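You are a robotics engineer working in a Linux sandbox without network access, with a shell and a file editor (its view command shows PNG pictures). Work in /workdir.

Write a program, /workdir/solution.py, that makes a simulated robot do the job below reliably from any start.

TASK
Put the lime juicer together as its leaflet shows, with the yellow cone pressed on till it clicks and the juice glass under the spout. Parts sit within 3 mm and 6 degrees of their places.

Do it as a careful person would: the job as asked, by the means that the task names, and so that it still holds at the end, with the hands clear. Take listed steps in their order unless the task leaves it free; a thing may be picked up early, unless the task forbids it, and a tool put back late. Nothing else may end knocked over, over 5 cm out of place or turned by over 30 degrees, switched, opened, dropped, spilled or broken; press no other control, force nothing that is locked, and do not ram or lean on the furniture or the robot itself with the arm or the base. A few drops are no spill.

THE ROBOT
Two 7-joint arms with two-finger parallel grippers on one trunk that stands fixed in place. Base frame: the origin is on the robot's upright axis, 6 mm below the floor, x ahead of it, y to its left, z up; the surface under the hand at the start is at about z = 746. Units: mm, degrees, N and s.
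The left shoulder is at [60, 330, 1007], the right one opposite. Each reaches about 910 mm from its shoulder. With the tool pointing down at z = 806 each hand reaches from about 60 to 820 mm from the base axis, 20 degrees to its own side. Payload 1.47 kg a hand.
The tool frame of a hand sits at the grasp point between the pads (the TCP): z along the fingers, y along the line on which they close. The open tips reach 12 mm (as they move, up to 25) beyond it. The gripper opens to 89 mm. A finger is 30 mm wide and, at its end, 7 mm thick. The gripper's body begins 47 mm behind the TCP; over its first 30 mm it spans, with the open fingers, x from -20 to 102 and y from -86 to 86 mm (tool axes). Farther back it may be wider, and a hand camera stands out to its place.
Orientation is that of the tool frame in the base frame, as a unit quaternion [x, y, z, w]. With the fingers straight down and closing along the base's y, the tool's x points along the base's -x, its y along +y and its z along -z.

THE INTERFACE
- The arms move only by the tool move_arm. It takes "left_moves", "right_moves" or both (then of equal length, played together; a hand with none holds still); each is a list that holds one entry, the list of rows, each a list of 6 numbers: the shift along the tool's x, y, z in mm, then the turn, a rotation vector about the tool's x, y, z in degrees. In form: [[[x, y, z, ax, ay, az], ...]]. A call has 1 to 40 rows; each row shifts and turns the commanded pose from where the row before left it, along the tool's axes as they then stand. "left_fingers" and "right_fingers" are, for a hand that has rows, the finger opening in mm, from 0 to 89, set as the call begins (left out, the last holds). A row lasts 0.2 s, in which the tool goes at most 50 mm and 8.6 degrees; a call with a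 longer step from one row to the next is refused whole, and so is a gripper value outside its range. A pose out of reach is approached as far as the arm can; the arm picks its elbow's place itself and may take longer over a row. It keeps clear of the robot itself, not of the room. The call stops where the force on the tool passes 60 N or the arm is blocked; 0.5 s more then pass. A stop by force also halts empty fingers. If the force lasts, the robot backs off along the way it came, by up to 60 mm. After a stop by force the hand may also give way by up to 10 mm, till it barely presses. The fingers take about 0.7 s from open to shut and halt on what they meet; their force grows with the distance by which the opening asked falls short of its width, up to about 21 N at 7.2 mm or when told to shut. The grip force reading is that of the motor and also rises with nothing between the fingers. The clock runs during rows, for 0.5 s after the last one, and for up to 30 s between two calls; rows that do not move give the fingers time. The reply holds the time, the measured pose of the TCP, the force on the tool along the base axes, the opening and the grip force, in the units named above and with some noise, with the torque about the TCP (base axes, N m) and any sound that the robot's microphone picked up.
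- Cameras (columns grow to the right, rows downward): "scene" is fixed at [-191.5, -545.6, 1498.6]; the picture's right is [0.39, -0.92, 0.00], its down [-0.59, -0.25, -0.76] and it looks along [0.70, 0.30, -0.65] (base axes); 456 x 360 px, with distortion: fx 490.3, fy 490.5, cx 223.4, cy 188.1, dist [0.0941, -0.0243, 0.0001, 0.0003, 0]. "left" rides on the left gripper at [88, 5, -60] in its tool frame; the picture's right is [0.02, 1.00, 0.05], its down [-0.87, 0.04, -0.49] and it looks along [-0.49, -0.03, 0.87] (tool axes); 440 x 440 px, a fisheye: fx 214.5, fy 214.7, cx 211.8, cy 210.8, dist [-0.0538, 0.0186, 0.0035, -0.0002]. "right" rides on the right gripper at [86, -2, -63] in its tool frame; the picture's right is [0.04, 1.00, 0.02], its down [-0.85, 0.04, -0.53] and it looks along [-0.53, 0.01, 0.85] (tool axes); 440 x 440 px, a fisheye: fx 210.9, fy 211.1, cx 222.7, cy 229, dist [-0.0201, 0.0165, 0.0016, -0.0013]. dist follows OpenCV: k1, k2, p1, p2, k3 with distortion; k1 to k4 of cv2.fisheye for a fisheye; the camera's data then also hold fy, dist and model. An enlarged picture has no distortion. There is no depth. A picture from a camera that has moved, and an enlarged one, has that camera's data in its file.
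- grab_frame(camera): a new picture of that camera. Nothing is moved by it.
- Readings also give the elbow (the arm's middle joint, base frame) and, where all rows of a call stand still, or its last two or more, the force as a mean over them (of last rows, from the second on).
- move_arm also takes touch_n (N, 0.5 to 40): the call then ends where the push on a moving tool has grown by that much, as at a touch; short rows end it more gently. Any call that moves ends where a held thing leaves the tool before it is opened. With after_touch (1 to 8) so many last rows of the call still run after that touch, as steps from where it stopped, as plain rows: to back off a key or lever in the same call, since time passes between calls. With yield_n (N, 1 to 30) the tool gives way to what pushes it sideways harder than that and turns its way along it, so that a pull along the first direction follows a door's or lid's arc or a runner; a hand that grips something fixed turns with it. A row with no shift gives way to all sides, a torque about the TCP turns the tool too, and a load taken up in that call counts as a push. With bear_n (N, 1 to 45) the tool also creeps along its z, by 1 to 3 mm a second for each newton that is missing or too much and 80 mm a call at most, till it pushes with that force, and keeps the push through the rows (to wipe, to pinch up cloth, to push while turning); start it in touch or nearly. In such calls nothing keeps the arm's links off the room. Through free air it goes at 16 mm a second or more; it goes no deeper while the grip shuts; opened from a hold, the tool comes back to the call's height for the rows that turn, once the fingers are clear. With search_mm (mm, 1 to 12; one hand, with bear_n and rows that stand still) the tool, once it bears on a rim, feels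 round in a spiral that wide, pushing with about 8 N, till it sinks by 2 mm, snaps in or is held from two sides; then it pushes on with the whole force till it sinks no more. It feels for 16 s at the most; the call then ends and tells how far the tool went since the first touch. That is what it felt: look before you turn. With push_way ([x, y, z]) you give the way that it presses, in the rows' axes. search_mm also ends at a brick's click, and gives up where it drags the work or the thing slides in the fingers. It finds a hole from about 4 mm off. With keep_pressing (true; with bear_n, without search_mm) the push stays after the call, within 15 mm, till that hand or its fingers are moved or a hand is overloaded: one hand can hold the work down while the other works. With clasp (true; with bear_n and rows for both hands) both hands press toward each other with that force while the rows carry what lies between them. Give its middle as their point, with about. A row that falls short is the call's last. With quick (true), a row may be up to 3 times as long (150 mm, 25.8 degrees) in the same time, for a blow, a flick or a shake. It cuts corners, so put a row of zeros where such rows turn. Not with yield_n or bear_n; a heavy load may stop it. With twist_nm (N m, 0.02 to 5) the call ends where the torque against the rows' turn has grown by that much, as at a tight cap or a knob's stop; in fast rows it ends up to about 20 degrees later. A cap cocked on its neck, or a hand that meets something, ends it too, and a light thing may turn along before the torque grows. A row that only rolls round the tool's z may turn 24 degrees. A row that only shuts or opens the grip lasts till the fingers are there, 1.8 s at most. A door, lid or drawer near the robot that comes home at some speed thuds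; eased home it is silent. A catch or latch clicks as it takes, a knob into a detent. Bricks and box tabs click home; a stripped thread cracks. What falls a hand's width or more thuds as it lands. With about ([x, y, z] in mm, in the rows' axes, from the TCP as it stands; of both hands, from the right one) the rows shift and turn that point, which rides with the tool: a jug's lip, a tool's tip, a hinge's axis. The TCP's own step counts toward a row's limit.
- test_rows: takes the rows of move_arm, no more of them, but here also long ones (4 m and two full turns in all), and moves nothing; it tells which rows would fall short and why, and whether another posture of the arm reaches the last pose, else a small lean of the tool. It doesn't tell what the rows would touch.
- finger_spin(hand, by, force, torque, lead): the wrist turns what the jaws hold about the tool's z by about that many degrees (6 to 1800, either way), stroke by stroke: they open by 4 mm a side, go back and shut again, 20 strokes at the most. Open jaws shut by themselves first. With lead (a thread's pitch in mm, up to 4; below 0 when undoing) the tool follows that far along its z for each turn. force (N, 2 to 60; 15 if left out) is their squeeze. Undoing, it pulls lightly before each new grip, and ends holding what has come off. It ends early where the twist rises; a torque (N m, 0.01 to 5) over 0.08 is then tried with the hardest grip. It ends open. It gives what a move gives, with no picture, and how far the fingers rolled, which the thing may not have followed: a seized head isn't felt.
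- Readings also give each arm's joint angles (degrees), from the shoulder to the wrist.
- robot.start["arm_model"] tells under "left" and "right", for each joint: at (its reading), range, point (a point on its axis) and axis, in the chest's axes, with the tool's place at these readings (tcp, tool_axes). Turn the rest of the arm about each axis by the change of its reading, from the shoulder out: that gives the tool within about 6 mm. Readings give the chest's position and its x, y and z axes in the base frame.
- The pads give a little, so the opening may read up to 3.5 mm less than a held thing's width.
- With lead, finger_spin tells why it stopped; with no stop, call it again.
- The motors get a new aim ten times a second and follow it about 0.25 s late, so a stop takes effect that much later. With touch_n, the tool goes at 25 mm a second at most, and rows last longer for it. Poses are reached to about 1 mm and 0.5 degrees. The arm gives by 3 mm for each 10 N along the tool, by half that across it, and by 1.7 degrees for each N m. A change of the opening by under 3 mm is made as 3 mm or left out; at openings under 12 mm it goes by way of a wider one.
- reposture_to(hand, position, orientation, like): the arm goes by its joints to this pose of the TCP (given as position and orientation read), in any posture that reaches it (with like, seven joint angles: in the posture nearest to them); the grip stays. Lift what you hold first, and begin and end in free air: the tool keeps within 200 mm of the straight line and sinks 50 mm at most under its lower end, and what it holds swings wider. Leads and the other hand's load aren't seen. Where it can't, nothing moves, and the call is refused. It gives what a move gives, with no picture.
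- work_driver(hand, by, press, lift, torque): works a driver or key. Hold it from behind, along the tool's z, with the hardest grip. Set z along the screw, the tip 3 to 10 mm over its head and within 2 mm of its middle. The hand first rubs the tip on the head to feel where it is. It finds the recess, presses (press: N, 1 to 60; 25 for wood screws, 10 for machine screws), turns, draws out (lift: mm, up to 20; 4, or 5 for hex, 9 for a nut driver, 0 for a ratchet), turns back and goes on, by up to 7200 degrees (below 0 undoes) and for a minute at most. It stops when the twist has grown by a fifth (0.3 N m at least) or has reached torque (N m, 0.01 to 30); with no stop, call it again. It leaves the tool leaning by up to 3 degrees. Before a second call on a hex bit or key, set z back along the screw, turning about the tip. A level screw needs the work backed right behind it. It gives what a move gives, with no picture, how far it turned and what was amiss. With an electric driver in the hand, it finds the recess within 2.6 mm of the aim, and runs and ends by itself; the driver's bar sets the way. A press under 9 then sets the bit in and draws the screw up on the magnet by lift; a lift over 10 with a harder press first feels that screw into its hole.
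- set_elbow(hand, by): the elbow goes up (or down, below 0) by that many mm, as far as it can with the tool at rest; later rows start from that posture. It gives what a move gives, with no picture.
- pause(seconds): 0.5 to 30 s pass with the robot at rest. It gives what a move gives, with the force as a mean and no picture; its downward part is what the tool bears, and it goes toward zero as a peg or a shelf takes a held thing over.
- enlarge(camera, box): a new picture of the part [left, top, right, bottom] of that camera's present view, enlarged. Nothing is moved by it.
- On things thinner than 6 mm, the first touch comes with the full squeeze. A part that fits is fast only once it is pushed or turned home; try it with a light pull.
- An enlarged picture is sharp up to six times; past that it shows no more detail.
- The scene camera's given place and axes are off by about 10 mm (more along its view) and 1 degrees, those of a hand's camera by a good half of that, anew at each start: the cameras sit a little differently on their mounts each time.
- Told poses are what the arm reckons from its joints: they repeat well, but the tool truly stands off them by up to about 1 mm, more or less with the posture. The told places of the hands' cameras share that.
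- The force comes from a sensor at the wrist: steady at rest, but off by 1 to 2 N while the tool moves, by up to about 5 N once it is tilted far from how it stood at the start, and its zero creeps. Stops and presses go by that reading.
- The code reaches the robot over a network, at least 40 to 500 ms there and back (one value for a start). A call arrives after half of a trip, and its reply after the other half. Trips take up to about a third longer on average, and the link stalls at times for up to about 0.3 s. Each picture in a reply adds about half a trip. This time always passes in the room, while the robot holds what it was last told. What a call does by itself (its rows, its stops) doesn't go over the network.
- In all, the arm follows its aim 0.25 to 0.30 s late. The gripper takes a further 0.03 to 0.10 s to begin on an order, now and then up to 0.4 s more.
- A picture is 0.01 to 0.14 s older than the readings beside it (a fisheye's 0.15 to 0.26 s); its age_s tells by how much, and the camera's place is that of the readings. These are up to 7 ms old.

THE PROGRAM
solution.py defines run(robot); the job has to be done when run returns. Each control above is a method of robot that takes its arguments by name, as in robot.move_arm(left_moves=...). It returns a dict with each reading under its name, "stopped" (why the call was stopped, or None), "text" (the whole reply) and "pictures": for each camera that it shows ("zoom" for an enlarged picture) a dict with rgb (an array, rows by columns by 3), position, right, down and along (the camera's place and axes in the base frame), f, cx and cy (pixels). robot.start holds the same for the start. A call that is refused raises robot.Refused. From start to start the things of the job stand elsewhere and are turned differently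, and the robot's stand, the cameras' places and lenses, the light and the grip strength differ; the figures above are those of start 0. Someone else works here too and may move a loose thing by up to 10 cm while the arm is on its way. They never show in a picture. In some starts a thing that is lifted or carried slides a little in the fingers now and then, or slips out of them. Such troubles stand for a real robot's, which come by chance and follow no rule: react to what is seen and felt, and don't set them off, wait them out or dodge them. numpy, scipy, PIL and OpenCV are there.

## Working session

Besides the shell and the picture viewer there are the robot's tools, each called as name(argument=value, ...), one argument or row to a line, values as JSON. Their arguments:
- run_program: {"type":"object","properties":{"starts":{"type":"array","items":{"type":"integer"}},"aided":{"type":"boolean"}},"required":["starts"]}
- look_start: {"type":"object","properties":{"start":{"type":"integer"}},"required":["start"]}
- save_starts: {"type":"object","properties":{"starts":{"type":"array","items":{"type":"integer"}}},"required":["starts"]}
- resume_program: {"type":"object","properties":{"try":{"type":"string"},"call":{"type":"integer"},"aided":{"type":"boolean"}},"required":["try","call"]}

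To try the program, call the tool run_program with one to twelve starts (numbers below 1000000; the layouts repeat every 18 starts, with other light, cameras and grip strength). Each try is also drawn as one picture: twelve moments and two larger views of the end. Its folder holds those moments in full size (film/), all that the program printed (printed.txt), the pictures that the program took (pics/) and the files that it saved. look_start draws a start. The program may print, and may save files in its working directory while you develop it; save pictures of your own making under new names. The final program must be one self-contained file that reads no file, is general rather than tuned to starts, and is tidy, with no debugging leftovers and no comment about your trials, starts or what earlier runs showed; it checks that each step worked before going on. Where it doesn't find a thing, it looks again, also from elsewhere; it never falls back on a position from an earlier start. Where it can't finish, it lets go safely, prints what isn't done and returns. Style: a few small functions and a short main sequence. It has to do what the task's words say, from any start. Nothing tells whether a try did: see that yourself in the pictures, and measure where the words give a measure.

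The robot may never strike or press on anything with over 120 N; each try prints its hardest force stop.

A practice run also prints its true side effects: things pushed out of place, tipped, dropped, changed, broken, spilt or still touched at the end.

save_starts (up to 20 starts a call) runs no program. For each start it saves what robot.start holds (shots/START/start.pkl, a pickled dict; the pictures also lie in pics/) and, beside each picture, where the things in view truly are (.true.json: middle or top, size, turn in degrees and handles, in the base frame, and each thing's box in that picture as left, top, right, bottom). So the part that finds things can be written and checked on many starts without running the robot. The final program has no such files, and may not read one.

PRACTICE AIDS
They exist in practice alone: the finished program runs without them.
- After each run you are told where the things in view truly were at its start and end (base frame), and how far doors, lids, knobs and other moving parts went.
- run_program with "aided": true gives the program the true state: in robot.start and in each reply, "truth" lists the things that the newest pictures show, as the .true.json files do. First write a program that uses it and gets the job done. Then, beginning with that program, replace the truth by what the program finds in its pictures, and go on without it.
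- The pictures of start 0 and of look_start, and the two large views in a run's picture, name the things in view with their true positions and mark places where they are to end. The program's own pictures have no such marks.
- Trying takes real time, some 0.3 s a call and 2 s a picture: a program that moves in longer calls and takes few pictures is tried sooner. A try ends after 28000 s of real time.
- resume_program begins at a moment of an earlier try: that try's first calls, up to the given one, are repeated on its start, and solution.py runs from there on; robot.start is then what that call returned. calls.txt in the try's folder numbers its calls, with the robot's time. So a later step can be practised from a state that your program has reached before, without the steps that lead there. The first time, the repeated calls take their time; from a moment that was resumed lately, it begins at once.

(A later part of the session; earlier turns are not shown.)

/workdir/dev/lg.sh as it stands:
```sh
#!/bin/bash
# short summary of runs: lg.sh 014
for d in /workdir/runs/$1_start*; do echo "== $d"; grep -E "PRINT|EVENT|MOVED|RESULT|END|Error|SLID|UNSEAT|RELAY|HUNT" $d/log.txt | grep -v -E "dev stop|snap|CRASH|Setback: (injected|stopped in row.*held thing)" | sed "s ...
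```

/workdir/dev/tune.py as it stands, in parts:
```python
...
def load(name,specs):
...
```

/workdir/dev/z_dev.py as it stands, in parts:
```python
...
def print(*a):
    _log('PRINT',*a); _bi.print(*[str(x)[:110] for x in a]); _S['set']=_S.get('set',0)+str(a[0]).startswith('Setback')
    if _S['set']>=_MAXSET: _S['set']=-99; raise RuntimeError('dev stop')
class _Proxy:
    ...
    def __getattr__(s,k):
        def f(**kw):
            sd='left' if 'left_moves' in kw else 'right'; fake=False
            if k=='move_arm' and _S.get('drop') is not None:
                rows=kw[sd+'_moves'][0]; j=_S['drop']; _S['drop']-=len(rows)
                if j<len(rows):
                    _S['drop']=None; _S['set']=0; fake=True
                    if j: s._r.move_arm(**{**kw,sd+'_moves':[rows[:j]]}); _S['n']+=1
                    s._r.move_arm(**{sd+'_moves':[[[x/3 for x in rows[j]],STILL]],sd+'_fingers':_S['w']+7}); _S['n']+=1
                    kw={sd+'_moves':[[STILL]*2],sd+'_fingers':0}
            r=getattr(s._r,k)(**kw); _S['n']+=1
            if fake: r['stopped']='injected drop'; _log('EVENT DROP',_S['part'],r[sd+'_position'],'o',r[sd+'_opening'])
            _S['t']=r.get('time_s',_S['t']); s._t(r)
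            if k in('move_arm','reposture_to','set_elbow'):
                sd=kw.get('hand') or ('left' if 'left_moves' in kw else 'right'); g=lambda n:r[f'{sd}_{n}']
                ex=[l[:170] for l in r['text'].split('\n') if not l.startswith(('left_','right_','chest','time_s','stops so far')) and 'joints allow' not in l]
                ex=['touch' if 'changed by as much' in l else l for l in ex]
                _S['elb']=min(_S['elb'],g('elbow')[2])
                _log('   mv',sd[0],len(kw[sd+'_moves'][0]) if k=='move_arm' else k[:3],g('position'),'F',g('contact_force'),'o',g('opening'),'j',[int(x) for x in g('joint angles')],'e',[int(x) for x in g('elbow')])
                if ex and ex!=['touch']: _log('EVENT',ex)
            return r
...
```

run_program(
  starts=[30,32,35,37,24,31],
  aided=true,
)

```text
start 30: the program ran to its end; ended at 173 s after 75 calls; force stops 4, the hardest at 68 N; side effects: none; picture: runs/026_start30/film.png
truly, at the start (base frame, mm): juicer base middle [456.0, -148.0, 799.0], turned -112.0 degrees; drip cup middle [343.0, -213.0, 748.0], turned 108.0 degrees; drip grid middle [536.0, -419.0, 748.0], turned 146.0 degrees; juice glass middle [425.0, -357.0, 774.0], turned -108.0 degrees; drive spindle middle [394.0, -18.0, 763.0], turned 0.0 degrees; juice bowl middle [534.0, 14.0, 760.0], turned 142.0 degrees; pulp sieve middle [548.0, -274.0, 755.0], turned 129.0 degrees; large cone middle [351.0, -325.0, 765.0], turned 99.0 degrees; dust cover middle [399.0, 113.0, 775.0], turned -120.0 degrees; small cone middle [591.0, 127.0, 759.0], turned -90.0 degrees; cream pot middle [476.0, -479.0, 749.0], turned -106.0 degrees; water beaker middle [424.0, -564.0, 761.0], turned -151.0 degrees; pudding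 sample middle [309.0, -482.0, 751.0], turned -101.0 degrees; draining board middle [468.0, -130.0, 736.0], turned -96.0 degrees; tasting spoon middle [553.0, -584.0, 737.0], turned -117.0 degrees; tasting tray leaflet middle [789.0, -370.0, 867.0], turned -98.0 degrees
truly, at the end (base frame, mm): juicer base middle [456.0, -148.0, 799.0], turned -112.0 degrees; drip cup middle [406.0, -128.0, 754.0], turned 92.0 degrees; drip grid middle [536.0, -419.0, 748.0], turned 146.0 degrees; juice glass middle [425.0, -357.0, 774.0], turned -108.0 degrees; drive spindle middle [394.0, -19.0, 763.0], turned 0.0 degrees; juice bowl middle [534.0, 14.0, 760.0], turned 142.0 degrees; pulp sieve middle [548.0, -274.0, 755.0], turned 129.0 degrees; large cone middle [351.0, -325.0, 765.0], turned 99.0 degrees; dust cover middle [399.0, 113.0, 775.0], turned -120.0 degrees; small cone middle [591.0, 127.0, 759.0], turned -90.0 degrees; water beaker middle [424.0, -564.0, 761.0], turned -151.0 degrees; pudding sample middle [309.0, -482.0, 751.0], turned -101.0 degrees; cream pot middle [476.0, -479.0, 749.0], turned -106.0 degrees; tasting spoon middle [553.0, -584.0, 737.0], turned -117.0 degrees; napkin middle [591.0, 335.0, 751.0], its own corners [[604.0, 403.0, 732.0], [498.0, 322.0, 735.0], [560.0, 212.0, 732.0], [688.0, 403.0, 734.0]], 29% lying open
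Setback: stopped (left hand): the force on the tool passed its limit at 67 N (the readings are from after the 
Setback: stopped (left hand): the force on the tool passed its limit at 68 N (the readings are from after the 
Setback: stopped (left hand): the force on the tool passed its limit at 64 N (the readings are from after the 
Setback: stopped (left hand): the force on the tool passed its limit at 60 N (the readings are from after the 
CRASH

start 32: the program ran to its end; ended at 751 s after 297 calls; force stops 0; side effects: jc bowl is still touched; picture: runs/026_start32/film.png
truly, at the start (base frame, mm): juicer base middle [512.0, -3.0, 809.0], turned -90.0 degrees; drip cup middle [410.0, -122.0, 757.0], turned -31.0 degrees; drip grid middle [605.0, -259.0, 756.0], turned -62.0 degrees; juice glass middle [418.0, -225.0, 784.0], turned -101.0 degrees; drive spindle middle [393.0, 91.0, 772.0], turned -87.0 degrees; juice bowl middle [559.0, 149.0, 769.0], turned -74.0 degrees; pulp sieve middle [582.0, -149.0, 764.0], turned 43.0 degrees; large cone middle [521.0, -255.0, 774.0], turned -35.0 degrees; dust cover middle [374.0, 222.0, 785.0], turned -21.0 degrees; small cone middle [561.0, 267.0, 768.0], turned 166.0 degrees; water beaker middle [457.0, -387.0, 771.0], turned -86.0 degrees; draining board middle [493.0, -8.0, 744.0], turned -84.0 degrees; cream pot middle [531.0, -382.0, 758.0], turned -86.0 degrees; pudding sample middle [379.0, -422.0, 760.0], turned -84.0 degrees; tasting tray leaflet middle [825.0, -159.0, 880.0], turned -86.0 degrees; tasting spoon middle [645.0, -419.0, 745.0], turned -86.0 degrees
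truly, at the end (base frame, mm): juicer base middle [512.0, -3.0, 809.0], turned -90.0 degrees; drip cup middle [453.0, -5.0, 763.0], turned -38.0 degrees; drip grid middle [453.0, -4.0, 766.0], turned 90.0 degrees; juice glass middle [454.0, -5.0, 807.0], turned -77.0 degrees; drive spindle middle [551.0, -4.0, 879.0], turned -91.0 degrees; juice bowl middle [536.0, -4.0, 883.0], turned -90.0 degrees; pulp sieve middle [552.0, -5.0, 903.0], turned 58.0 degrees; large cone middle [521.0, -255.0, 774.0], turned -35.0 degrees; dust cover middle [374.0, 221.0, 785.0], turned -21.0 degrees; small cone middle [528.0, 137.0, 766.0], turned -154.0 degrees; draining board middle [493.0, -8.0, 744.0], turned -84.0 degrees; juicer leaflet middle [778.0, 317.0, 880.0], turned -91.0 degrees; pudding sample middle [379.0, -422.0, 760.0], turned -84.0 degrees; napkin middle [482.0, 489.0, 758.0], its own corners [[480.0, 557.0, 740.0], [394.0, 456.0, 743.0], [477.0, 361.0, 740.0], [563.0, 575.0, 741.0]], 29% lying open; water beaker middle [457.0, -387.0, 771.0], turned -86.0 degrees; cream pot middle [531.0, -382.0, 758.0], turned -86.0 degrees
Setback: the drip cup is not where it should be.
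Setback: injected drop.
Setback: the fingers met something on their way to the yellow cone.
Setback: the fingers met something on their way to the yellow cone.
Setback: the fingers met something on their way to the yellow cone.
CRASH

start 35: the program ran to its end; ended at 585 s after 206 calls; force stops 1, the hardest at 86 N; side effects: none; picture: runs/026_start35/film.png
truly, at the start (base frame, mm): juicer base middle [556.0, -106.0, 801.0], turned -98.0 degrees; drip cup middle [438.0, -184.0, 752.0], turned -162.0 degrees; drip grid middle [631.0, -358.0, 751.0], turned -80.0 degrees; juice glass middle [502.0, -356.0, 777.0], turned 67.0 degrees; drive spindle middle [503.0, 7.0, 766.0], turned 80.0 degrees; juice bowl middle [669.0, 3.0, 763.0], turned 89.0 degrees; pulp sieve middle [625.0, -241.0, 758.0], turned 144.0 degrees; large cone middle [440.0, -274.0, 768.0], turned 65.0 degrees; dust cover middle [537.0, 104.0, 778.0], turned -51.0 degrees; small cone middle [701.0, 110.0, 762.0], turned 147.0 degrees; water beaker middle [478.0, -457.0, 763.0], turned -65.0 degrees; pudding sample middle [394.0, -491.0, 754.0], turned -153.0 degrees; draining board middle [568.0, -109.0, 739.0], turned -100.0 degrees; cream pot middle [495.0, -557.0, 752.0], turned -135.0 degrees
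truly, at the end (base frame, mm): juicer base middle [556.0, -106.0, 801.0], turned -98.0 degrees; drip cup middle [503.0, -98.0, 757.0], turned 179.0 degrees; drip grid middle [503.0, -99.0, 760.0], turned 82.0 degrees; juice glass middle [502.0, -356.0, 777.0], turned 67.0 degrees; drive spindle middle [593.0, -111.0, 867.0], turned 84.0 degrees; juice bowl middle [669.0, 3.0, 763.0], turned 89.0 degrees; pulp sieve middle [625.0, -241.0, 758.0], turned 144.0 degrees; large cone middle [440.0, -274.0, 768.0], turned 65.0 degrees; dust cover middle [537.0, 104.0, 778.0], turned -51.0 degrees; small cone middle [701.0, 110.0, 762.0], turned 147.0 degrees; napkin middle [672.0, 351.0, 754.0], its own corners [[687.0, 418.0, 735.0], [578.0, 341.0, 738.0], [635.0, 229.0, 735.0], [772.0, 414.0, 737.0]], 29% lying open; pudding sample middle [394.0, -491.0, 754.0], turned -153.0 degrees; water beaker middle [478.0, -457.0, 763.0], turned -65.0 degrees; cream pot middle [495.0, -557.0, 752.0], turned -135.0 degrees; tasting spoon middle [620.0, -478.0, 740.0], turned -75.0 degrees
Setback: the juice glass is not where it should be.
Setback: stopped in row 3 (left hand): the arm was blocked; the commanded pose is now the measured one.
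Setback: stopped (left hand): the arm was blocked; the commanded pose is now the measured one.
Setback: stopped (left hand): the force on the tool passed its limit at 86 N (the readings are from after the 
CRASH

start 37: the program ran to its end; ended at 678 s after 261 calls; force stops 0; side effects: jc sieve is still touched; picture: runs/026_start37/film.png
truly, at the start (base frame, mm): juicer base middle [588.0, 15.0, 817.0], turned -98.0 degrees; drip cup middle [471.0, -147.0, 766.0], turned -88.0 degrees; drip grid middle [709.0, -248.0, 765.0], turned -90.0 degrees; juice glass middle [584.0, -264.0, 792.0], turned 139.0 degrees; drive spindle middle [489.0, 86.0, 781.0], turned 95.0 degrees; juice bowl middle [641.0, 151.0, 778.0], turned -38.0 degrees; pulp sieve middle [681.0, -139.0, 773.0], turned -20.0 degrees; large cone middle [663.0, 262.0, 783.0], turned 143.0 degrees; dust cover middle [492.0, 197.0, 793.0], turned 149.0 degrees; small cone middle [496.0, -223.0, 777.0], turned 68.0 degrees; pudding sample middle [510.0, -388.0, 768.0], turned -92.0 degrees; water beaker middle [583.0, -411.0, 777.0], turned -98.0 degrees; draining board middle [585.0, -13.0, 753.0], turned -85.0 degrees; napkin middle [606.0, 497.0, 768.0], its own corners [[604.0, 566.0, 749.0], [517.0, 465.0, 752.0], [600.0, 369.0, 749.0], [687.0, 583.0, 751.0]], 29% lying open
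truly, at the end (base frame, mm): juicer base middle [588.0, 15.0, 817.0], turned -98.0 degrees; drip cup middle [531.0, 24.0, 772.0], turned -72.0 degrees; drip grid middle [531.0, 23.0, 775.0], turned -96.0 degrees; juice glass middle [531.0, 22.0, 815.0], turned 177.0 degrees; drive spindle middle [626.0, 10.0, 886.0], turned 83.0 degrees; juice bowl middle [609.0, 11.0, 889.0], turned -97.0 degrees; pulp sieve middle [624.0, 9.0, 909.0], turned -3.0 degrees; large cone middle [663.0, 262.0, 783.0], turned 143.0 degrees; dust cover middle [492.0, 197.0, 793.0], turned 149.0 degrees; small cone middle [592.0, 10.0, 925.0], turned 82.0 degrees; draining board middle [585.0, -13.0, 753.0], turned -85.0 degrees; pudding sample middle [510.0, -388.0, 768.0], turned -92.0 degrees; tasting tray leaflet middle [944.0, -153.0, 885.0], turned -86.0 degrees; water beaker middle [583.0, -411.0, 777.0], turned -98.0 degrees; lime middle [-1.0, -719.0, 950.0], turned -56.0 degrees; sugar jar middle [-52.0, -549.0, 965.0], turned -106.0 degrees
Setback: injected drop.
Setback: the fingers met something on their way to the yellow cone.
Setback: the fingers met something on their way to the yellow cone.
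Setback: the fingers met something on their way to the yellow cone.
CRASH

start 24: the program ran to its end; ended at 722 s after 306 calls; force stops 0; side effects: the hand isn't clear of jc small; jc small was dropped, not set down; picture: runs/026_start24/film.png
truly, at the start (base frame, mm): juicer base middle [568.0, 25.0, 810.0], turned -108.0 degrees; drip cup middle [446.0, -73.0, 760.0], turned 56.0 degrees; drip grid middle [623.0, -260.0, 759.0], turned 146.0 degrees; juice glass middle [495.0, -202.0, 785.0], turned 159.0 degrees; drive spindle middle [485.0, 147.0, 775.0], turned 172.0 degrees; juice bowl middle [642.0, 155.0, 771.0], turned -29.0 degrees; pulp sieve middle [589.0, -125.0, 767.0], turned 5.0 degrees; large cone middle [422.0, -169.0, 776.0], turned 35.0 degrees; dust cover middle [486.0, 257.0, 786.0], turned -168.0 degrees; small cone middle [709.0, 267.0, 771.0], turned -49.0 degrees; draining board middle [556.0, 33.0, 748.0], turned -97.0 degrees; pudding sample middle [389.0, -415.0, 764.0], turned -101.0 degrees
truly, at the end (base frame, mm): juicer base middle [568.0, 25.0, 810.0], turned -108.0 degrees; drip cup middle [516.0, 43.0, 766.0], turned 65.0 degrees; drip grid middle [515.0, 44.0, 768.0], turned 74.0 degrees; juice glass middle [517.0, 43.0, 808.0], turned 178.0 degrees; drive spindle middle [604.0, 14.0, 877.0], turned 161.0 degrees; juice bowl middle [590.0, 18.0, 880.0], turned -109.0 degrees; pulp sieve middle [604.0, 14.0, 899.0], turned 13.0 degrees; large cone middle [422.0, -169.0, 776.0], turned 35.0 degrees; dust cover middle [486.0, 257.0, 786.0], turned -168.0 degrees; small cone middle [583.0, 17.0, 904.0], turned -18.0 degrees; draining board middle [556.0, 33.0, 748.0], turned -97.0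 degrees; tasting tray leaflet middle [878.0, -177.0, 881.0], turned -88.0 degrees; napkin middle [563.0, 485.0, 762.0], its own corners [[564.0, 554.0, 744.0], [473.0, 456.0, 747.0], [553.0, 358.0, 744.0], [647.0, 568.0, 745.0]], 29% lying open; tasting spoon middle [626.0, -351.0, 749.0], turned -131.0 degrees; juicer leaflet middle [867.0, 330.0, 881.0], turned -88.0 degrees
Setback: stopped in row 16 (right hand): the held thing left the tool; the commanded pose is now the measured 
Setback: injected drop.
Setback: the fingers met something on their way to the yellow cone.
Setback: the fingers met something on their way to the yellow cone.
Setback: the fingers met something on their way to the yellow cone.
CRASH

start 31: the program ran to its end; ended at 1199 s after 562 calls; force stops 1, the hardest at 60 N; side effects: none; picture: runs/026_start31/film.png
truly, at the start (base frame, mm): juicer base middle [549.0, -143.0, 805.0], turned -90.0 degrees; drip cup middle [416.0, -214.0, 753.0], turned -84.0 degrees; drip grid middle [585.0, -445.0, 752.0], turned 118.0 degrees; juice glass middle [480.0, -372.0, 780.0], turned -175.0 degrees; drive spindle middle [464.0, -16.0, 768.0], turned 83.0 degrees; juice bowl middle [637.0, 7.0, 765.0], turned 129.0 degrees; pulp sieve middle [597.0, -294.0, 760.0], turned 73.0 degrees; large cone middle [382.0, -304.0, 770.0], turned -53.0 degrees; dust cover middle [486.0, 83.0, 781.0], turned 105.0 degrees; small cone middle [668.0, 121.0, 765.0], turned 134.0 degrees; cream pot middle [449.0, -486.0, 755.0], turned -103.0 degrees; water beaker middle [384.0, -561.0, 768.0], turned -108.0 degrees; draining board middle [530.0, -137.0, 741.0], turned -101.0 degrees; pudding sample middle [281.0, -552.0, 757.0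], turned -121.0 degrees; tasting spoon middle [518.0, -603.0, 742.0], turned -149.0 degrees
truly, at the end (base frame, mm): juicer base middle [549.0, -143.0, 805.0], turned -90.0 degrees; drip cup middle [492.0, -143.0, 759.0], turned -83.0 degrees; drip grid middle [492.0, -144.0, 762.0], turned -89.0 degrees; juice glass middle [491.0, -143.0, 803.0], turned -124.0 degrees; juice bowl middle [572.0, -144.0, 877.0], turned -92.0 degrees; pulp sieve middle [588.0, -145.0, 897.0], turned 92.0 degrees; large cone middle [299.0, -284.0, 759.0], turned 17.0 degrees; dust cover middle [486.0, 83.0, 781.0], turned 105.0 degrees; small cone middle [587.0, -148.0, 909.0], turned 108.0 degrees; draining board middle [530.0, -137.0, 741.0], turned -101.0 degrees; cream pot middle [449.0, -486.0, 755.0], turned -103.0 degrees; water beaker middle [384.0, -561.0, 768.0], turned -108.0 degrees; pudding sample middle [281.0, -552.0, 757.0], turned -121.0 degrees; tasting spoon middle [518.0, -603.0, 742.0], turned -149.0 degrees
Setback: stopped in row 13 (right hand): the held thing left the tool; the commanded pose is now the measured 
Setback: stopped in row 6 (right hand): the held thing left the tool; the commanded pose is now the measured o
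Setback: injected drop.
Setback: the fingers missed the yellow cone.
Setback: stopped (left hand): the force on the tool passed its limit at 60 N (the readings are from after the 
Setback: injected drop.
Setback: the orange cone does not go into its seat.
Setback: the orange cone does not go into its seat.
Setback: the orange cone is not where it should be.
CRASH
```

```bash
cd /workdir && dev/lg.sh 026 170
```

```text
== /workdir/runs/026_start24
[69 147s] EVENT ['heard: thud', 'stopped in row 16 (right hand): the held thing left the tool
[100 231s] HUNT drip grid v30 0.84 [ 591.7 -117.6  755.8] h-70.5 t0.0 ERR [ 0.7 -0.6  0.4] yaw -2.5 truetilt 0
[110 256s] SLID drip grid v36 slid/firm/used [0.75, 0.59, 0.75] change [-1.6  0.4  1.5  0.4  1.9  0.1] [517.   40.3 794.9] h161.4 t1.9 ERR [ 1.2 -2.8 -0.5] yaw -2.6 truet
[186 388s] SLID pulp sieve v54 slid/firm/used [0.84, 0.57, 0.84] change [ 1.4 -0.3  4.1 -1.  -1.2  0. ] [604.8  12.9 924.8] h1.6 t1.6 ERR [ 0.2 -0.1  0.1] yaw 0.0 truetil
[202 411s] EVENT DROP small cone [609.8, 48.3, 1007.7] o 0.0
[231 480s] HUNT yellow cone v65 0.65 [586.1  33.4 912.9] h-10.4 t117.9 ERR [-0.   0.3  0.2] yaw 0.0 truetilt 118
[231 480s] PLAN RELAY yellow cone left cost 123.6 | psi -69 lean 29 str 567 | psi -73 lean 50 str 510 crowd [94.5  0. ]
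[236 522s] PRINT Setback: the fingers met something on their way to the yellow cone.
[264 582s] HUNT yellow cone v78 0.66 [586.3  32.6 912.2] h-9.6 t119.1 ERR [ 0.4 -0.3 -0.8] yaw 0.0 truetilt 118
[264 582s] PLAN RELAY yellow cone left cost 124.0 | psi 111 lean 30 str 572 | psi 108 lean 50 str 510 crowd [94.5  0. ]
[269 620s] PRINT Setback: the fingers met something on their way to the yellow cone.
[297 679s] HUNT yellow cone v91 0.67 [586.4  31.8 911.2] h-29.0 t120.5 ERR [-0.1 -0.8 -2.1] yaw 0.0 truetilt 118
[297 679s] PLAN RELAY yellow cone right cost 125.4 | psi 45 lean 32 str 512 | psi -69 lean 50 str 539 crowd [94.5  0. ]
[303 722s] PRINT Setback: the fingers met something on their way to the yellow cone.
[306 722s] RESULT BAD 3 cup 1.2 grid 2.1/2 spindle 0.8/-1/t1 glass 1.7 bowl 0.7/-1 sieve 0.8 cone 21.8/t118 cone 294.4 cover 310.9
[306 722s] END cpu 203 views 96 low elbow 1164.9
== /workdir/runs/026_start30
[1 8s] EVENT ['stopped (left hand): the force on the tool passed its limit at 67 N (the readings are from after the stop)
[1 8s] PRINT Setback: stopped (left hand): the force on the tool passed its limit at 67 N (the readings are from after the stop)
[2 10s] EVENT ['stopped (left hand): the force on the tool passed its limit at 68 N (the readings are from after the stop)
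[2 10s] PRINT Setback: stopped (left hand): the force on the tool passed its limit at 68 N (the readings are from after the stop)
[3 11s] EVENT ['stopped (left hand): the force on the tool passed its limit at 64 N (the readings are from after the stop)
[3 11s] PRINT Setback: stopped (left hand): the force on the tool passed its limit at 64 N (the readings are from after the stop)
[72 172s] EVENT ['stopped (left hand): the force on the tool passed its limit at 60 N (the readings are from after the stop)
[72 172s] PRINT Setback: stopped (left hand): the force on the tool passed its limit at 60 N (the readings are from after the stop)
[75 172s] RESULT BAD 8 cup 1.4 grid 319.9/78 spindle 200.9/22 glass 231.7 bowl 200.0/-106 sieve 183.2 cone 336.7 cone 257.9 cover 328.0
[75 172s] END cpu 38 views 22 low elbow 1191.1
== /workdir/runs/026_start31
[70 165s] EVENT ['heard: thud', 'stopped in row 13 (right hand): the held thing left the tool
[100 251s] HUNT drip grid v30 0.95 [ 571.1 -396.   746.9] h55.2 t0.0 ERR [ 0.1 -1.   1.7] yaw -0.8 truetilt 0
[107 266s] EVENT ['stopped in row 6 (right hand): the held thing left the tool
[136 351s] HUNT drip grid v43 0.95 [ 571.3 -395.4  746.9] h56.7 t0.0 ERR [ 0.3 -1.4  1.7] yaw -1.3 truetilt 0
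[226 515s] EVENT DROP small cone [662.5, 121.5, 895.8] o 0.0
[260 594s] HUNT yellow cone v76 0.88 [668.1 118.6 746.9] h-10.9 t0.0 ERR [ 1.1 -1.4  0.9] yaw 0.0 truetilt 0
[268 612s] PRINT Setback: the fingers missed the yellow cone.
[286 657s] EVENT ['stopped (left hand): the force on the tool passed its limit at 60 N (the readings are from after the stop)
[286 657s] PRINT Setback: stopped (left hand): the force on the tool passed its limit at 60 N (the readings are from after the stop)
[312 714s] HUNT yellow cone v96 0.90 [605.3 118.6 746.9] h-10.8 t0.0 ERR [ 0.3 -1.4  0.9] yaw 0.0 truetilt 0
[338 763s] EVENT DROP large cone [524.5, -193.1, 1008.5] o 0.0
[367 838s] HUNT orange cone v113 0.12 [ 519.1 -223.   769.6] h16.9 t74.1 ERR [188.3   9.   17.2] yaw 0.0 truetilt 123
[375 876s] HUNT orange cone v117 0.17 [ 516.  -218.7  746.9] h-10.8 t0.0 ERR [204.   -0.7  12.3] yaw 0.0 truetilt 123
[383 913s] HUNT orange cone v121 0.75 [ 306.7 -211.6  736.9] h-10.8 t0.0 ERR [-5.3  6.4  2.3] yaw 0.0 truetilt 123
[446 1011s] PRINT Setback: the orange cone does not go into its seat.
[456 1028s] UNSEATED juice glass [ 5.6 -0.3  0. ] t0.0
[460 1042s] UNSEATED juice glass [ 1.9  1.1 -0. ] t0.3
[502 1103s] TRUTH MOVED small cone [587.0, -143.0, 909.0] [587.0, -148.0, 909.0] yaw 109.0 108.0 tilt 5
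[504 1104s] SLID orange cone v154 slid/firm/used [0.63, 0.41, 0.63] change [ 4.1  0.3 -9.5  0.4  1.5 -0. ] [ 588.7 -145.5  950.9] h9.6 t1.6 ERR [-4.7  6.  15.2] yaw 0.0 t
[506 1108s] TRUTH MOVED small cone [587.0, -150.0, 909.0] [587.0, -144.0, 909.0] yaw 108.0 108.0 tilt 1
[508 1109s] SLID orange cone v155 slid/firm/used [0.7, 0.35, 0.7] change [-5.   0.5 -7.9  0.5 -5.5 -0. ] [ 584.9 -138.7  946.2] h10.0 t5.5 ERR [-4.4  7.1  8.5] yaw 0.0 tr
[532 1145s] PRINT Setback: the orange cone does not go into its seat.
[542 1162s] UNSEATED juice glass [6.3 0.5 0. ] t0.0
[546 1176s] UNSEATED juice glass [ 4.   2.5 -0. ] t0.3
[559 1198s] PRINT Setback: the orange cone is not where it should be.
[562 1198s] RESULT BAD 3 cup 0.2 grid 1.0/1 spindle 2.0/0/t5 glass 1.1 bowl 1.5/-2 sieve 2.1 cone 5.0/t5 cone 358.0/t139 cover 293.7
[562 1198s] END cpu 217 views 168 low elbow 1133.9
== /workdir/runs/026_start32
[48 129s] PRINT Setback: the drip cup is not where it should be.
[76 212s] HUNT drip cup v25 0.94 [ 475.5 -141.3  749.6] h5.8 t0.0 ERR [0.5 0.7 0.5] yaw 0.0 truetilt 0
[194 434s] EVENT DROP small cone [540.4, 69.0, 1011.4] o 0.0
[223 507s] HUNT yellow cone v64 0.91 [526.4 154.2 776.4] h9.8 t119.0 ERR [ 0.6 -0.4  1. ] yaw 0.0 truetilt 119
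[223 507s] PLAN RELAY yellow cone left cost 123.9 | psi 124 lean 29 str 505 | psi 114 lean 50 str 395 crowd [94.5  0. ]
[225 541s] TRUTH MOVED pulp sieve [552.0, -4.0, 903.0] [549.0, 0.0, 904.0] yaw 57.0 57.0 tilt 1
[227 542s] TRUTH MOVED juice bowl [534.0, -2.0, 884.0] [534.0, 2.0, 895.0] yaw -90.0 -91.0 tilt 16
[227 542s] TRUTH MOVED pulp sieve [549.0, 0.0, 904.0] [549.0, 8.0, 915.0] yaw 57.0 55.0 tilt 16
[228 544s] PRINT Setback: the fingers met something on their way to the yellow cone.
[229 546s] TRUTH MOVED juice bowl [534.0, 3.0, 894.0] [535.0, -2.0, 883.0] yaw -91.0 -90.0 tilt 0
[229 546s] TRUTH MOVED pulp sieve [549.0, 9.0, 914.0] [551.0, -3.0, 903.0] yaw 55.0 57.0 tilt 0
[256 611s] HUNT yellow cone v77 0.91 [525.1 154.  776.5] h11.4 t119.0 ERR [-0.2  0.4  1.1] yaw 0.0 truetilt 119
[256 611s] PLAN RELAY yellow cone left cost 125.3 | psi 125 lean 33 str 578 | psi 114 lean 50 str 395 crowd [94.5  0. ]
[261 648s] PRINT Setback: the fingers met something on their way to the yellow cone.
[289 713s] HUNT yellow cone v90 0.91 [524.6 154.  776. ] h11.7 t119.0 ERR [0.4 0.4 0.6] yaw 0.0 truetilt 119
[289 713s] PLAN RELAY yellow cone left cost 126.3 | psi 126 lean 36 str 440 | psi 114 lean 50 str 395 crowd [94.5  0. ]
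[294 750s] PRINT Setback: the fingers met something on their way to the yellow cone.
[297 750s] RESULT BAD 3 cup 2.4 grid 1.6/0 spindle 1.1/-1 glass 2.0 bowl 1.3/0 sieve 2.2 cone 205.6/t119 cone 294.6 cover 327.4
[297 750s] END cpu 205 views 95 low elbow 1171.2
== /workdir/runs/026_start35
[86 211s] HUNT drip grid v26 0.38 [642.9 -89.7 885.5] h170.4 t113.9 ERR [  6.  269.1 131.9] yaw -19.6 truetilt 0
[95 251s] HUNT drip grid v30 0.40 [779.3  55.4 768.5] h-7.1 t48.0 ERR [153.1 412.2  21.9] yaw -17.1 truetilt 0
[104 292s] HUNT drip grid v34 0.42 [576.3 -77.8 880.5] h62.8 t132.0 ERR [-52.3 276.  125.1] yaw 52.8 truetilt 0
[112 325s] HUNT drip grid v38 0.15 [329.9  -4.  734.3] h53.2 t0.0 ERR [-301.1  354.   -10.2] yaw 43.2 truetilt 0
[121 367s] HUNT drip grid v42 0.30 [393.8  99.3 746.1] h-13.6 t54.1 ERR [-242.4  458.3   -1. ] yaw -23.6 truetilt 0
[130 406s] HUNT drip grid v46 0.95 [ 630.1 -357.4  744.3] h11.2 t0.0 ERR [-0.9  0.6 -0.2] yaw 1.2 truetilt 0
[166 472s] PRINT Setback: the juice glass is not where it should be.
[199 549s] HUNT juice glass v67 0.36 [735.  349.4 743.4] h-13.1 t71.4 ERR [240.3 735.6 -23.1] yaw 0.0 truetilt 0
[200 582s] EVENT ['the left wrist leant on something, up to 28 N']
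[201 583s] EVENT ['the left wrist leant on something, up to 56 N', 'hardest press of base, trunk or arm so far: 48 N', 'stopped in row 3 (left hand): the arm was blocked
[201 583s] PRINT Setback: stopped in row 3 (left hand): the arm was blocked
[202 584s] EVENT ['the left wrist leant on something, up to 23 N', 'hardest press of base, trunk or arm so far: 48 N', 'stopped (left hand): the arm was blocked
[202 584s] PRINT Setback: stopped (left hand): the arm was blocked
[203 585s] EVENT ['hardest press of base, trunk or arm so far: 48 N', 'stopped (left hand): the force on the tool passed its limit at 86 N (the readings are from after th
[203 585s] PRINT Setback: stopped (left hand): the force on the tool passed its limit at 86 N (the readings are from after the stop)
[206 585s] RESULT BAD 6 cup 1.3 grid 1.4/0 spindle 0.6/2 glass 258.6 bowl 168.5/-173 sieve 187.5 cone 282.8 cone 264.1 cover 269.1
[206 585s] END cpu 267 views 71 low elbow 1172.0
== /workdir/runs/026_start37
[1 8s] EVENT ['head pan, tilt: [-4.6, 53.7]']
[2 12s] EVENT ['head pan, tilt: [-4.6, 53.7]']
[4 14s] EVENT ['head pan, tilt: [-4.6, 53.7]']
[6 19s] EVENT ['head pan, tilt: [-4.6, 53.7]']
[8 21s] EVENT ['head pan, tilt: [-4.6, 53.7]']
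[10 25s] EVENT ['head pan, tilt: [-4.6, 53.7]']
[12 29s] EVENT ['head pan, tilt: [-4.6, 53.7]']
[13 30s] EVENT ['head pan, tilt: [-4.6, 53.7]']
[14 34s] EVENT ['head pan, tilt: [-4.6, 53.7]', 'touch']
[15 35s] EVENT ['head pan, tilt: [-4.6, 53.7]']
[16 37s] EVENT ['head pan, tilt: [-4.6, 53.7]']
[17 40s] EVENT ['head pan, tilt: [-4.6, 53.7]']
[18 44s] EVENT ['head pan, tilt: [-4.6, 53.7]']
[20 46s] EVENT ['head pan, tilt: [-4.6, 53.7]']
[22 50s] EVENT ['head pan, tilt: [-4.6, 53.7]']
[24 53s] EVENT ['head pan, tilt: [-4.6, 53.7]']
[26 56s] EVENT ['head pan, tilt: [-4.6, 53.7]']
[28 60s] EVENT ['head pan, tilt: [-4.6, 53.7]']
[29 62s] EVENT ['head pan, tilt: [-4.6, 53.7]']
[30 65s] EVENT ['head pan, tilt: [-4.6, 53.7]', 'touch']
[31 66s] EVENT ['head pan, tilt: [-4.6, 53.7]']
[32 68s] EVENT ['head pan, tilt: [-4.6, 53.7]']
[33 71s] EVENT ['head pan, tilt: [-4.6, 53.7]']
[34 73s] EVENT ['head pan, tilt: [-4.6, 53.7]']
[36 79s] EVENT ['head pan, tilt: [-4.6, 53.7]']
[38 83s] EVENT ['head pan, tilt: [-4.6, 53.7]']
[39 87s] EVENT ['head pan, tilt: [-4.6, 53.7]']
[40 89s] EVENT ['head pan, tilt: [-4.6, 53.7]']
[42 95s] EVENT ['head pan, tilt: [-4.6, 53.7]']
[44 121s] EVENT ['head pan, tilt: [-4.6, 53.7]']
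[45 124s] EVENT ['head pan, tilt: [-4.6, 53.7]']
[46 126s] EVENT ['head pan, tilt: [-4.6, 53.7]']
[48 128s] EVENT ['head pan, tilt: [-4.6, 53.7]']
[49 130s] EVENT ['head pan, tilt: [-4.6, 53.7]']
[50 132s] EVENT ['head pan, tilt: [-4.6, 53.7]']
[51 136s] EVENT ['head pan, tilt: [-4.6, 53.7]']
[53 139s] EVENT ['head pan, tilt: [-4.6, 53.7]']
[55 141s] EVENT ['head pan, tilt: [-4.6, 53.7]']
[56 143s] EVENT ['head pan, tilt: [-4.6, 53.7]', 'touch']
[57 144s] EVENT ['head pan, tilt: [-4.6, 53.7]']
[58 146s] EVENT ['head pan, tilt: [-4.6, 53.7]']
[60 149s] EVENT ['head pan, tilt: [-4.6, 53.7]']
[61 150s] EVENT ['head pan, tilt: [-4.6, 53.7]']
[62 152s] EVENT ['head pan, tilt: [-4.6, 53.7]']
[64 155s] EVENT ['head pan, tilt: [-4.6, 53.7]']
[66 157s] EVENT ['head pan, tilt: [-4.6, 53.7]']
[67 159s] EVENT ['head pan, tilt: [-4.6, 53.7]']
[68 161s] EVENT ['head pan, tilt: [-4.6, 53.7]']
[69 166s] EVENT ['head pan, tilt: [-4.6, 53.7]']
[71 168s] EVENT ['head pan, tilt: [-4.6, 53.7]']
[73 171s] EVENT ['head pan, tilt: [-4.6, 53.7]']
[74 173s] EVENT ['head pan, tilt: [-4.6, 53.7]', 'touch']
[75 174s] EVENT ['head pan, tilt: [-4.6, 53.7]']
[76 176s] EVENT ['head pan, tilt: [-4.6, 53.7]']
[78 179s] EVENT ['head pan, tilt: [-4.6, 53.7]']
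[79 182s] EVENT ['head pan, tilt: [-4.6, 53.7]']
[80 184s] EVENT ['head pan, tilt: [-4.6, 53.7]']
[81 186s] EVENT ['head pan, tilt: [-4.6, 53.7]']
[83 187s] EVENT ['head pan, tilt: [-4.6, 53.7]']
[84 192s] EVENT ['head pan, tilt: [-4.6, 53.7]']
[85 194s] EVENT ['head pan, tilt: [-4.6, 53.7]']
[86 198s] EVENT ['head pan, tilt: [-4.6, 53.7]']
[88 201s] EVENT ['head pan, tilt: [-4.6, 53.7]']
[90 204s] EVENT ['head pan, tilt: [-4.6, 53.7]']
[91 206s] EVENT ['head pan, tilt: [-4.6, 53.7]', 'touch']
[92 208s] EVENT ['head pan, tilt: [-4.6, 53.7]']
[93 210s] EVENT ['head pan, tilt: [-4.6, 53.7]']
[95 212s] EVENT ['head pan, tilt: [-4.6, 53.7]']
[96 215s] EVENT ['head pan, tilt: [-4.6, 53.7]']
[97 218s] EVENT ['head pan, tilt: [-4.6, 53.7]']
[98 220s] EVENT ['head pan, tilt: [-4.6, 53.7]']
[100 222s] EVENT ['head pan, tilt: [-4.6, 53.7]']
[101 226s] EVENT ['head pan, tilt: [-4.6, 53.7]']
[102 227s] EVENT ['head pan, tilt: [-4.6, 53.7]']
[103 232s] EVENT ['head pan, tilt: [-4.6, 53.7]']
[105 235s] EVENT ['head pan, tilt: [-4.6, 53.7]']
[107 237s] EVENT ['head pan, tilt: [-4.6, 53.7]']
[108 239s] EVENT ['head pan, tilt: [-4.6, 53.7]', 'touch']
[109 240s] EVENT ['head pan, tilt: [-4.6, 53.7]']
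[110 242s] EVENT ['head pan, tilt: [-4.6, 53.7]']
[112 245s] EVENT ['head pan, tilt: [-4.6, 53.7]']
[113 248s] EVENT ['head pan, tilt: [-4.6, 53.7]']
[114 252s] EVENT ['head pan, tilt: [-4.6, 53.7]']
[115 254s] EVENT ['head pan, tilt: [-4.6, 53.7]']
[117 256s] EVENT ['head pan, tilt: [-4.6, 53.7]']
[118 260s] EVENT ['head pan, tilt: [-4.6, 53.7]']
[119 262s] EVENT ['head pan, tilt: [-4.6, 53.7]']
[120 267s] EVENT ['head pan, tilt: [-4.6, 53.7]']
[122 269s] EVENT ['head pan, tilt: [-4.6, 53.7]']
[124 272s] EVENT ['head pan, tilt: [-4.6, 53.7]']
[125 277s] EVENT ['head pan, tilt: [-4.6, 53.7]', 'touch']
[126 278s] EVENT ['head pan, tilt: [-4.6, 53.7]']
[127 281s] EVENT ['head pan, tilt: [-4.6, 53.7]']
[129 283s] EVENT ['head pan, tilt: [-4.6, 53.7]']
[130 288s] EVENT ['head pan, tilt: [-4.6, 53.7]']
[131 290s] EVENT ['head pan, tilt: [-4.6, 53.7]']
[132 292s] EVENT ['head pan, tilt: [-4.6, 53.7]']
[134 294s] EVENT ['head pan, tilt: [-4.6, 53.7]']
[135 296s] EVENT ['head pan, tilt: [-4.6, 53.7]']
[136 298s] EVENT ['head pan, tilt: [-4.6, 53.7]']
[137 303s] EVENT ['head pan, tilt: [-4.6, 53.7]']
[139 305s] EVENT ['head pan, tilt: [-4.6, 53.7]']
[141 307s] EVENT ['head pan, tilt: [-4.6, 53.7]']
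[142 311s] EVENT ['head pan, tilt: [-4.6, 53.7]', 'touch']
[143 312s] EVENT ['head pan, tilt: [-4.6, 53.7]']
[144 314s] EVENT ['head pan, tilt: [-4.6, 53.7]']
[146 316s] EVENT ['head pan, tilt: [-4.6, 53.7]']
[147 318s] EVENT ['head pan, tilt: [-4.6, 53.7]']
[148 320s] EVENT ['head pan, tilt: [-4.6, 53.7]']
[150 322s] EVENT ['head pan, tilt: [-4.6, 53.7]']
[151 326s] EVENT ['head pan, tilt: [-4.6, 53.7]']
[152 328s] EVENT ['head pan, tilt: [-4.6, 53.7]']
[155 328s] EVENT DROP small cone [592.9, 10.1, 1015.6] o 0.0
[155 337s] EVENT ['head pan, tilt: [-4.6, 53.7]']
[156 338s] EVENT ['head pan, tilt: [-4.6, 53.7]']
[157 340s] EVENT ['head pan, tilt: [-4.6, 53.7]']
[158 344s] EVENT ['head pan, tilt: [-4.6, 53.7]']
[159 346s] EVENT ['head pan, tilt: [-4.6, 53.7]']
[161 349s] EVENT ['head pan, tilt: [-4.6, 53.7]']
[163 352s] EVENT ['head pan, tilt: [-4.6, 53.7]']
[165 355s] EVENT ['head pan, tilt: [-4.6, 53.7]']
[167 364s] EVENT ['head pan, tilt: [-4.6, 53.7]']
[168 367s] EVENT ['head pan, tilt: [-4.6, 53.7]']
[169 369s] EVENT ['head pan, tilt: [-4.6, 53.7]']
[171 375s] EVENT ['head pan, tilt: [-4.6, 53.7]']
[173 379s] EVENT ['head pan, tilt: [-4.6, 53.7]']
[174 382s] EVENT ['head pan, tilt: [-4.6, 53.7]']
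[176 388s] EVENT ['head pan, tilt: [-4.6, 53.7]']
[178 398s] EVENT ['head pan, tilt: [-4.6, 53.7]']
[180 402s] EVENT ['head pan, tilt: [-4.6, 53.7]']
[182 406s] EVENT ['head pan, tilt: [-4.6, 53.7]']
[184 409s] EVENT ['head pan, tilt: [-4.6, 53.7]']
[185 409s] HUNT yellow cone v50 0.67 [598.   12.9 907.1] h7.1 t15.2 ERR [1.1 1.  0.4] yaw 0.0 truetilt 19
[186 443s] EVENT ['head pan, tilt: [-4.6, 53.7]']
[187 446s] EVENT ['head pan, tilt: [-4.6, 53.7]']
[188 447s] EVENT ['head pan, tilt: [-4.6, 53.7]']
[189 447s] UNSEATED yellow cone [27.3  1.8  5.1] t16.9
[190 449s] EVENT ['head pan, tilt: [-4.6, 53.7]']
[191 453s] EVENT ['head pan, tilt: [-4.6, 53.7]', 'touch']
[191 453s] PRINT Setback: the fingers met something on their way to the yellow cone.
[192 455s] EVENT ['head pan, tilt: [-4.6, 53.7]']
[193 458s] EVENT ['head pan, tilt: [-4.6, 53.7]']
[194 461s] EVENT ['head pan, tilt: [-4.6, 53.7]']
[196 464s] EVENT ['head pan, tilt: [-4.6, 53.7]']
[198 468s] EVENT ['head pan, tilt: [-4.6, 53.7]']
[200 471s] EVENT ['head pan, tilt: [-4.6, 53.7]']
[202 480s] EVENT ['head pan, tilt: [-4.6, 53.7]']
[203 483s] EVENT ['head pan, tilt: [-4.6, 53.7]']
[204 485s] EVENT ['head pan, tilt: [-4.6, 53.7]']
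[206 491s] EVENT ['head pan, tilt: [-4.6, 53.7]']
[208 494s] EVENT ['head pan, tilt: [-4.6, 53.7]']
[209 498s] EVENT ['head pan, tilt: [-4.6, 53.7]']
[211 504s] EVENT ['head pan, tilt: [-4.6, 53.7]']
[213 514s] EVENT ['head pan, tilt: [-4.6, 53.7]']
[215 517s] EVENT ['head pan, tilt: [-4.6, 53.7]']
[217 520s] EVENT ['head pan, tilt: [-4.6, 53.7]']
[219 523s] EVENT ['head pan, tilt: [-4.6, 53.7]']
[220 523s] HUNT yellow cone v63 0.66 [597.9  12.9 906.8] h3.1 t16.1 ERR [0.7 0.  0.1] yaw 0.0 truetilt 20
[221 559s] EVENT ['head pan, tilt: [-4.6, 53.7]']
[222 561s] EVENT ['head pan, tilt: [-4.6, 53.7]']
[223 561s] UNSEATED yellow cone [28.4  1.5  5. ] t21.3
[224 563s] EVENT ['head pan, tilt: [-4.6, 53.7]']
[225 567s] EVENT ['head pan, tilt: [-4.6, 53.7]', 'touch']
[225 567s] PRINT Setback: the fingers met something on their way to the yellow cone.
[226 568s] EVENT ['head pan, tilt: [-4.6, 53.7]']
[227 570s] EVENT ['head pan, tilt: [-4.6, 53.7]']
[228 572s] EVENT ['head pan, tilt: [-4.6, 53.7]']
[230 575s] EVENT ['head pan, tilt: [-4.6, 53.7]']
[232 578s] EVENT ['head pan, tilt: [-4.6, 53.7]']
[234 582s] EVENT ['head pan, tilt: [-4.6, 53.7]']
[236 590s] EVENT ['head pan, tilt: [-4.6, 53.7]']
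[237 593s] EVENT ['head pan, tilt: [-4.6, 53.7]']
[239 599s] EVENT ['head pan, tilt: [-4.6, 53.7]']
[241 603s] EVENT ['head pan, tilt: [-4.6, 53.7]']
[242 606s] EVENT ['head pan, tilt: [-4.6, 53.7]']
[244 612s] EVENT ['head pan, tilt: [-4.6, 53.7]']
[246 623s] EVENT ['head pan, tilt: [-4.6, 53.7]']
[248 626s] EVENT ['head pan, tilt: [-4.6, 53.7]']
[250 630s] EVENT ['head pan, tilt: [-4.6, 53.7]']
[252 633s] EVENT ['head pan, tilt: [-4.6, 53.7]']
[253 633s] HUNT yellow cone v76 0.67 [598.7  11.6 905.7] h2.7 t19.9 ERR [ 0.3 -0.1 -1.4] yaw 0.0 truetilt 20
[254 669s] EVENT ['head pan, tilt: [-4.6, 53.7]']
[255 671s] EVENT ['head pan, tilt: [-4.6, 53.7]']
[256 671s] UNSEATED yellow cone [27.6  2.2  3.9] t21.0
[257 673s] EVENT ['head pan, tilt: [-4.6, 53.7]']
[258 677s] EVENT ['head pan, tilt: [-4.6, 53.7]', 'touch']
[258 677s] PRINT Setback: the fingers met something on their way to the yellow cone.
[261 677s] RESULT BAD 3 cup 1.6 grid 1.2/2 spindle 0.5/1 glass 1.3 bowl 1.9/1 sieve 2.1 cone 34.2/t20 cone 293.8 cover 278.7
[261 677s] END cpu 170 views 81 low elbow 1184.0
```

```bash
cd /workdir && sed -i "s/'time_s','stops so far'/'time_s','stops so far','head pan'/" dev/z_dev.py
awk -F'[][ ]' '$2<=5' runs/026_start30/log.txt | grep '  mv' | cut -c1-150;  awk -F'[][ ]' '$2==286||$2==285' runs/026_start31/log.txt | grep '  mv' | cut -c1-150; awk -F'[][ ]' '$2>=199 && $2<=203' runs/026_start35/log.txt | grep -E '  mv|PLAN' | cut -c1-170; python3 - <<'E'
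import pickle,numpy as np,collections
from PIL import Image
C=collections.Counter()
for s in range(58):
    d=pickle.load(open(f'/workdir/shots/{s}/start.pkl','rb')); C[tuple((k,v['rgb'].shape,v.get('model')) for k,v in d['pictures'].items())]+=1
    if d['left_position'][1]>500 or d['right_position'][1]<-520: print(s,d['left_position'],d['right_position'])
print(C)
ims=[Image.open(f) .convert('RGB').resize((600,600)) for f in ('/workdir/runs/026_start30/pics/'+x for x in sorted(__import__('os').listdir('/workdir/runs/026_start30/pics')) if x.endswith('.png'))][-3:]
o=Image.new('RGB',(1800,600))
for i,m in enumerate(ims): o.paste(m,(600*i,0))
o.save('/tmp/o.png')
E
```

```text
[1 8s]    mv l rep [377.6, 495.7, 1099.5] F [-4.5, -10.6, 0.9] o 75.7 j [-29, -23, 2, 118, -1, 84, -1] e [1, 295, 1296]
[2 10s]    mv l rep [369.9, 504.2, 1102.3] F [0.1, -7.3, 0.1] o 64.4 j [-30, -24, 2, 118, -1, 84, 4] e [-1, 293, 1296]
[3 11s]    mv l rep [365.2, 508.8, 1105.1] F [-3.2, -9.7, 2.2] o 54.8 j [-30, -24, 1, 118, -1, 85, 5] e [-3, 292, 1295]
[4 12s]    mv l rep [362.4, 512.0, 1106.2] F [5.2, -52.6, 13.4] o 47.6 j [-31, -24, 0, 118, -1, 84, 4] e [-2, 291, 1294]
[5 15s]    mv l rep [480.0, 209.5, 1107.0] F [-0.3, 0.1, 0.2] o 55.7 j [9, -7, 6, 102, 0, 85, 109] e [71, 322, 1304]
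[285 655s]    mv r rep [354.3, -536.2, 1096.8] F [-0.6, 0.3, 0.3] o 88.8 j [-33, -22, -1, 117, 0, 84, 0] e [3, -295, 1297]
[286 657s]    mv l rep [363.9, 521.0, 1098.9] F [-3.3, -6.0, 2.4] o 52.5 j [-31, -23, 0, 118, -1, 83, -1] e [0, 292, 1295]
[199 549s] PLAN juice glass left cost 16.5 | psi 55 lean 31 str 614 | psi 46 lean 45 str 436 crowd [0. 0.]
[200 582s]    mv l rep [713.0, 398.4, 988.2] F [0.6, 0.2, 0.7] o 88.7 j [-20, 40, 6, 60, 27, 82, 44] e [277, 406, 1195]
[201 583s]    mv l 6 [718.7, 400.2, 988.3] F [0.5, -0.3, 0.7] o 66.1 j [-20, 40, 6, 60, 27, 80, 43] e [278, 405, 1195]
[202 584s]    mv l rep [713.6, 403.5, 988.7] F [0.2, -0.1, 0.4] o 66.1 j [-20, 39, 6, 62, 26, 80, 42] e [273, 405, 1200]
[203 585s]    mv l rep [608.3, 441.1, 1022.9] F [-0.3, -1.1, -0.1] o 66.1 j [-22, 21, 4, 80, 17, 84, 26] e [206, 386, 1260]
37 [279.3, 525.2, 1066.0] [409.1, -214.4, 1063.1]
39 [391.2, -26.0, 1086.7] [366.9, -525.4, 1086.2]
56 [362.3, 148.3, 1116.5] [335.3, -620.4, 1082.1]
Counter({(('scene', (360, 456, 3), 'radial'), ('right', (440, 440, 3), 'fisheye'), ('left', (440, 440, 3), 'fisheye')): 58})
```

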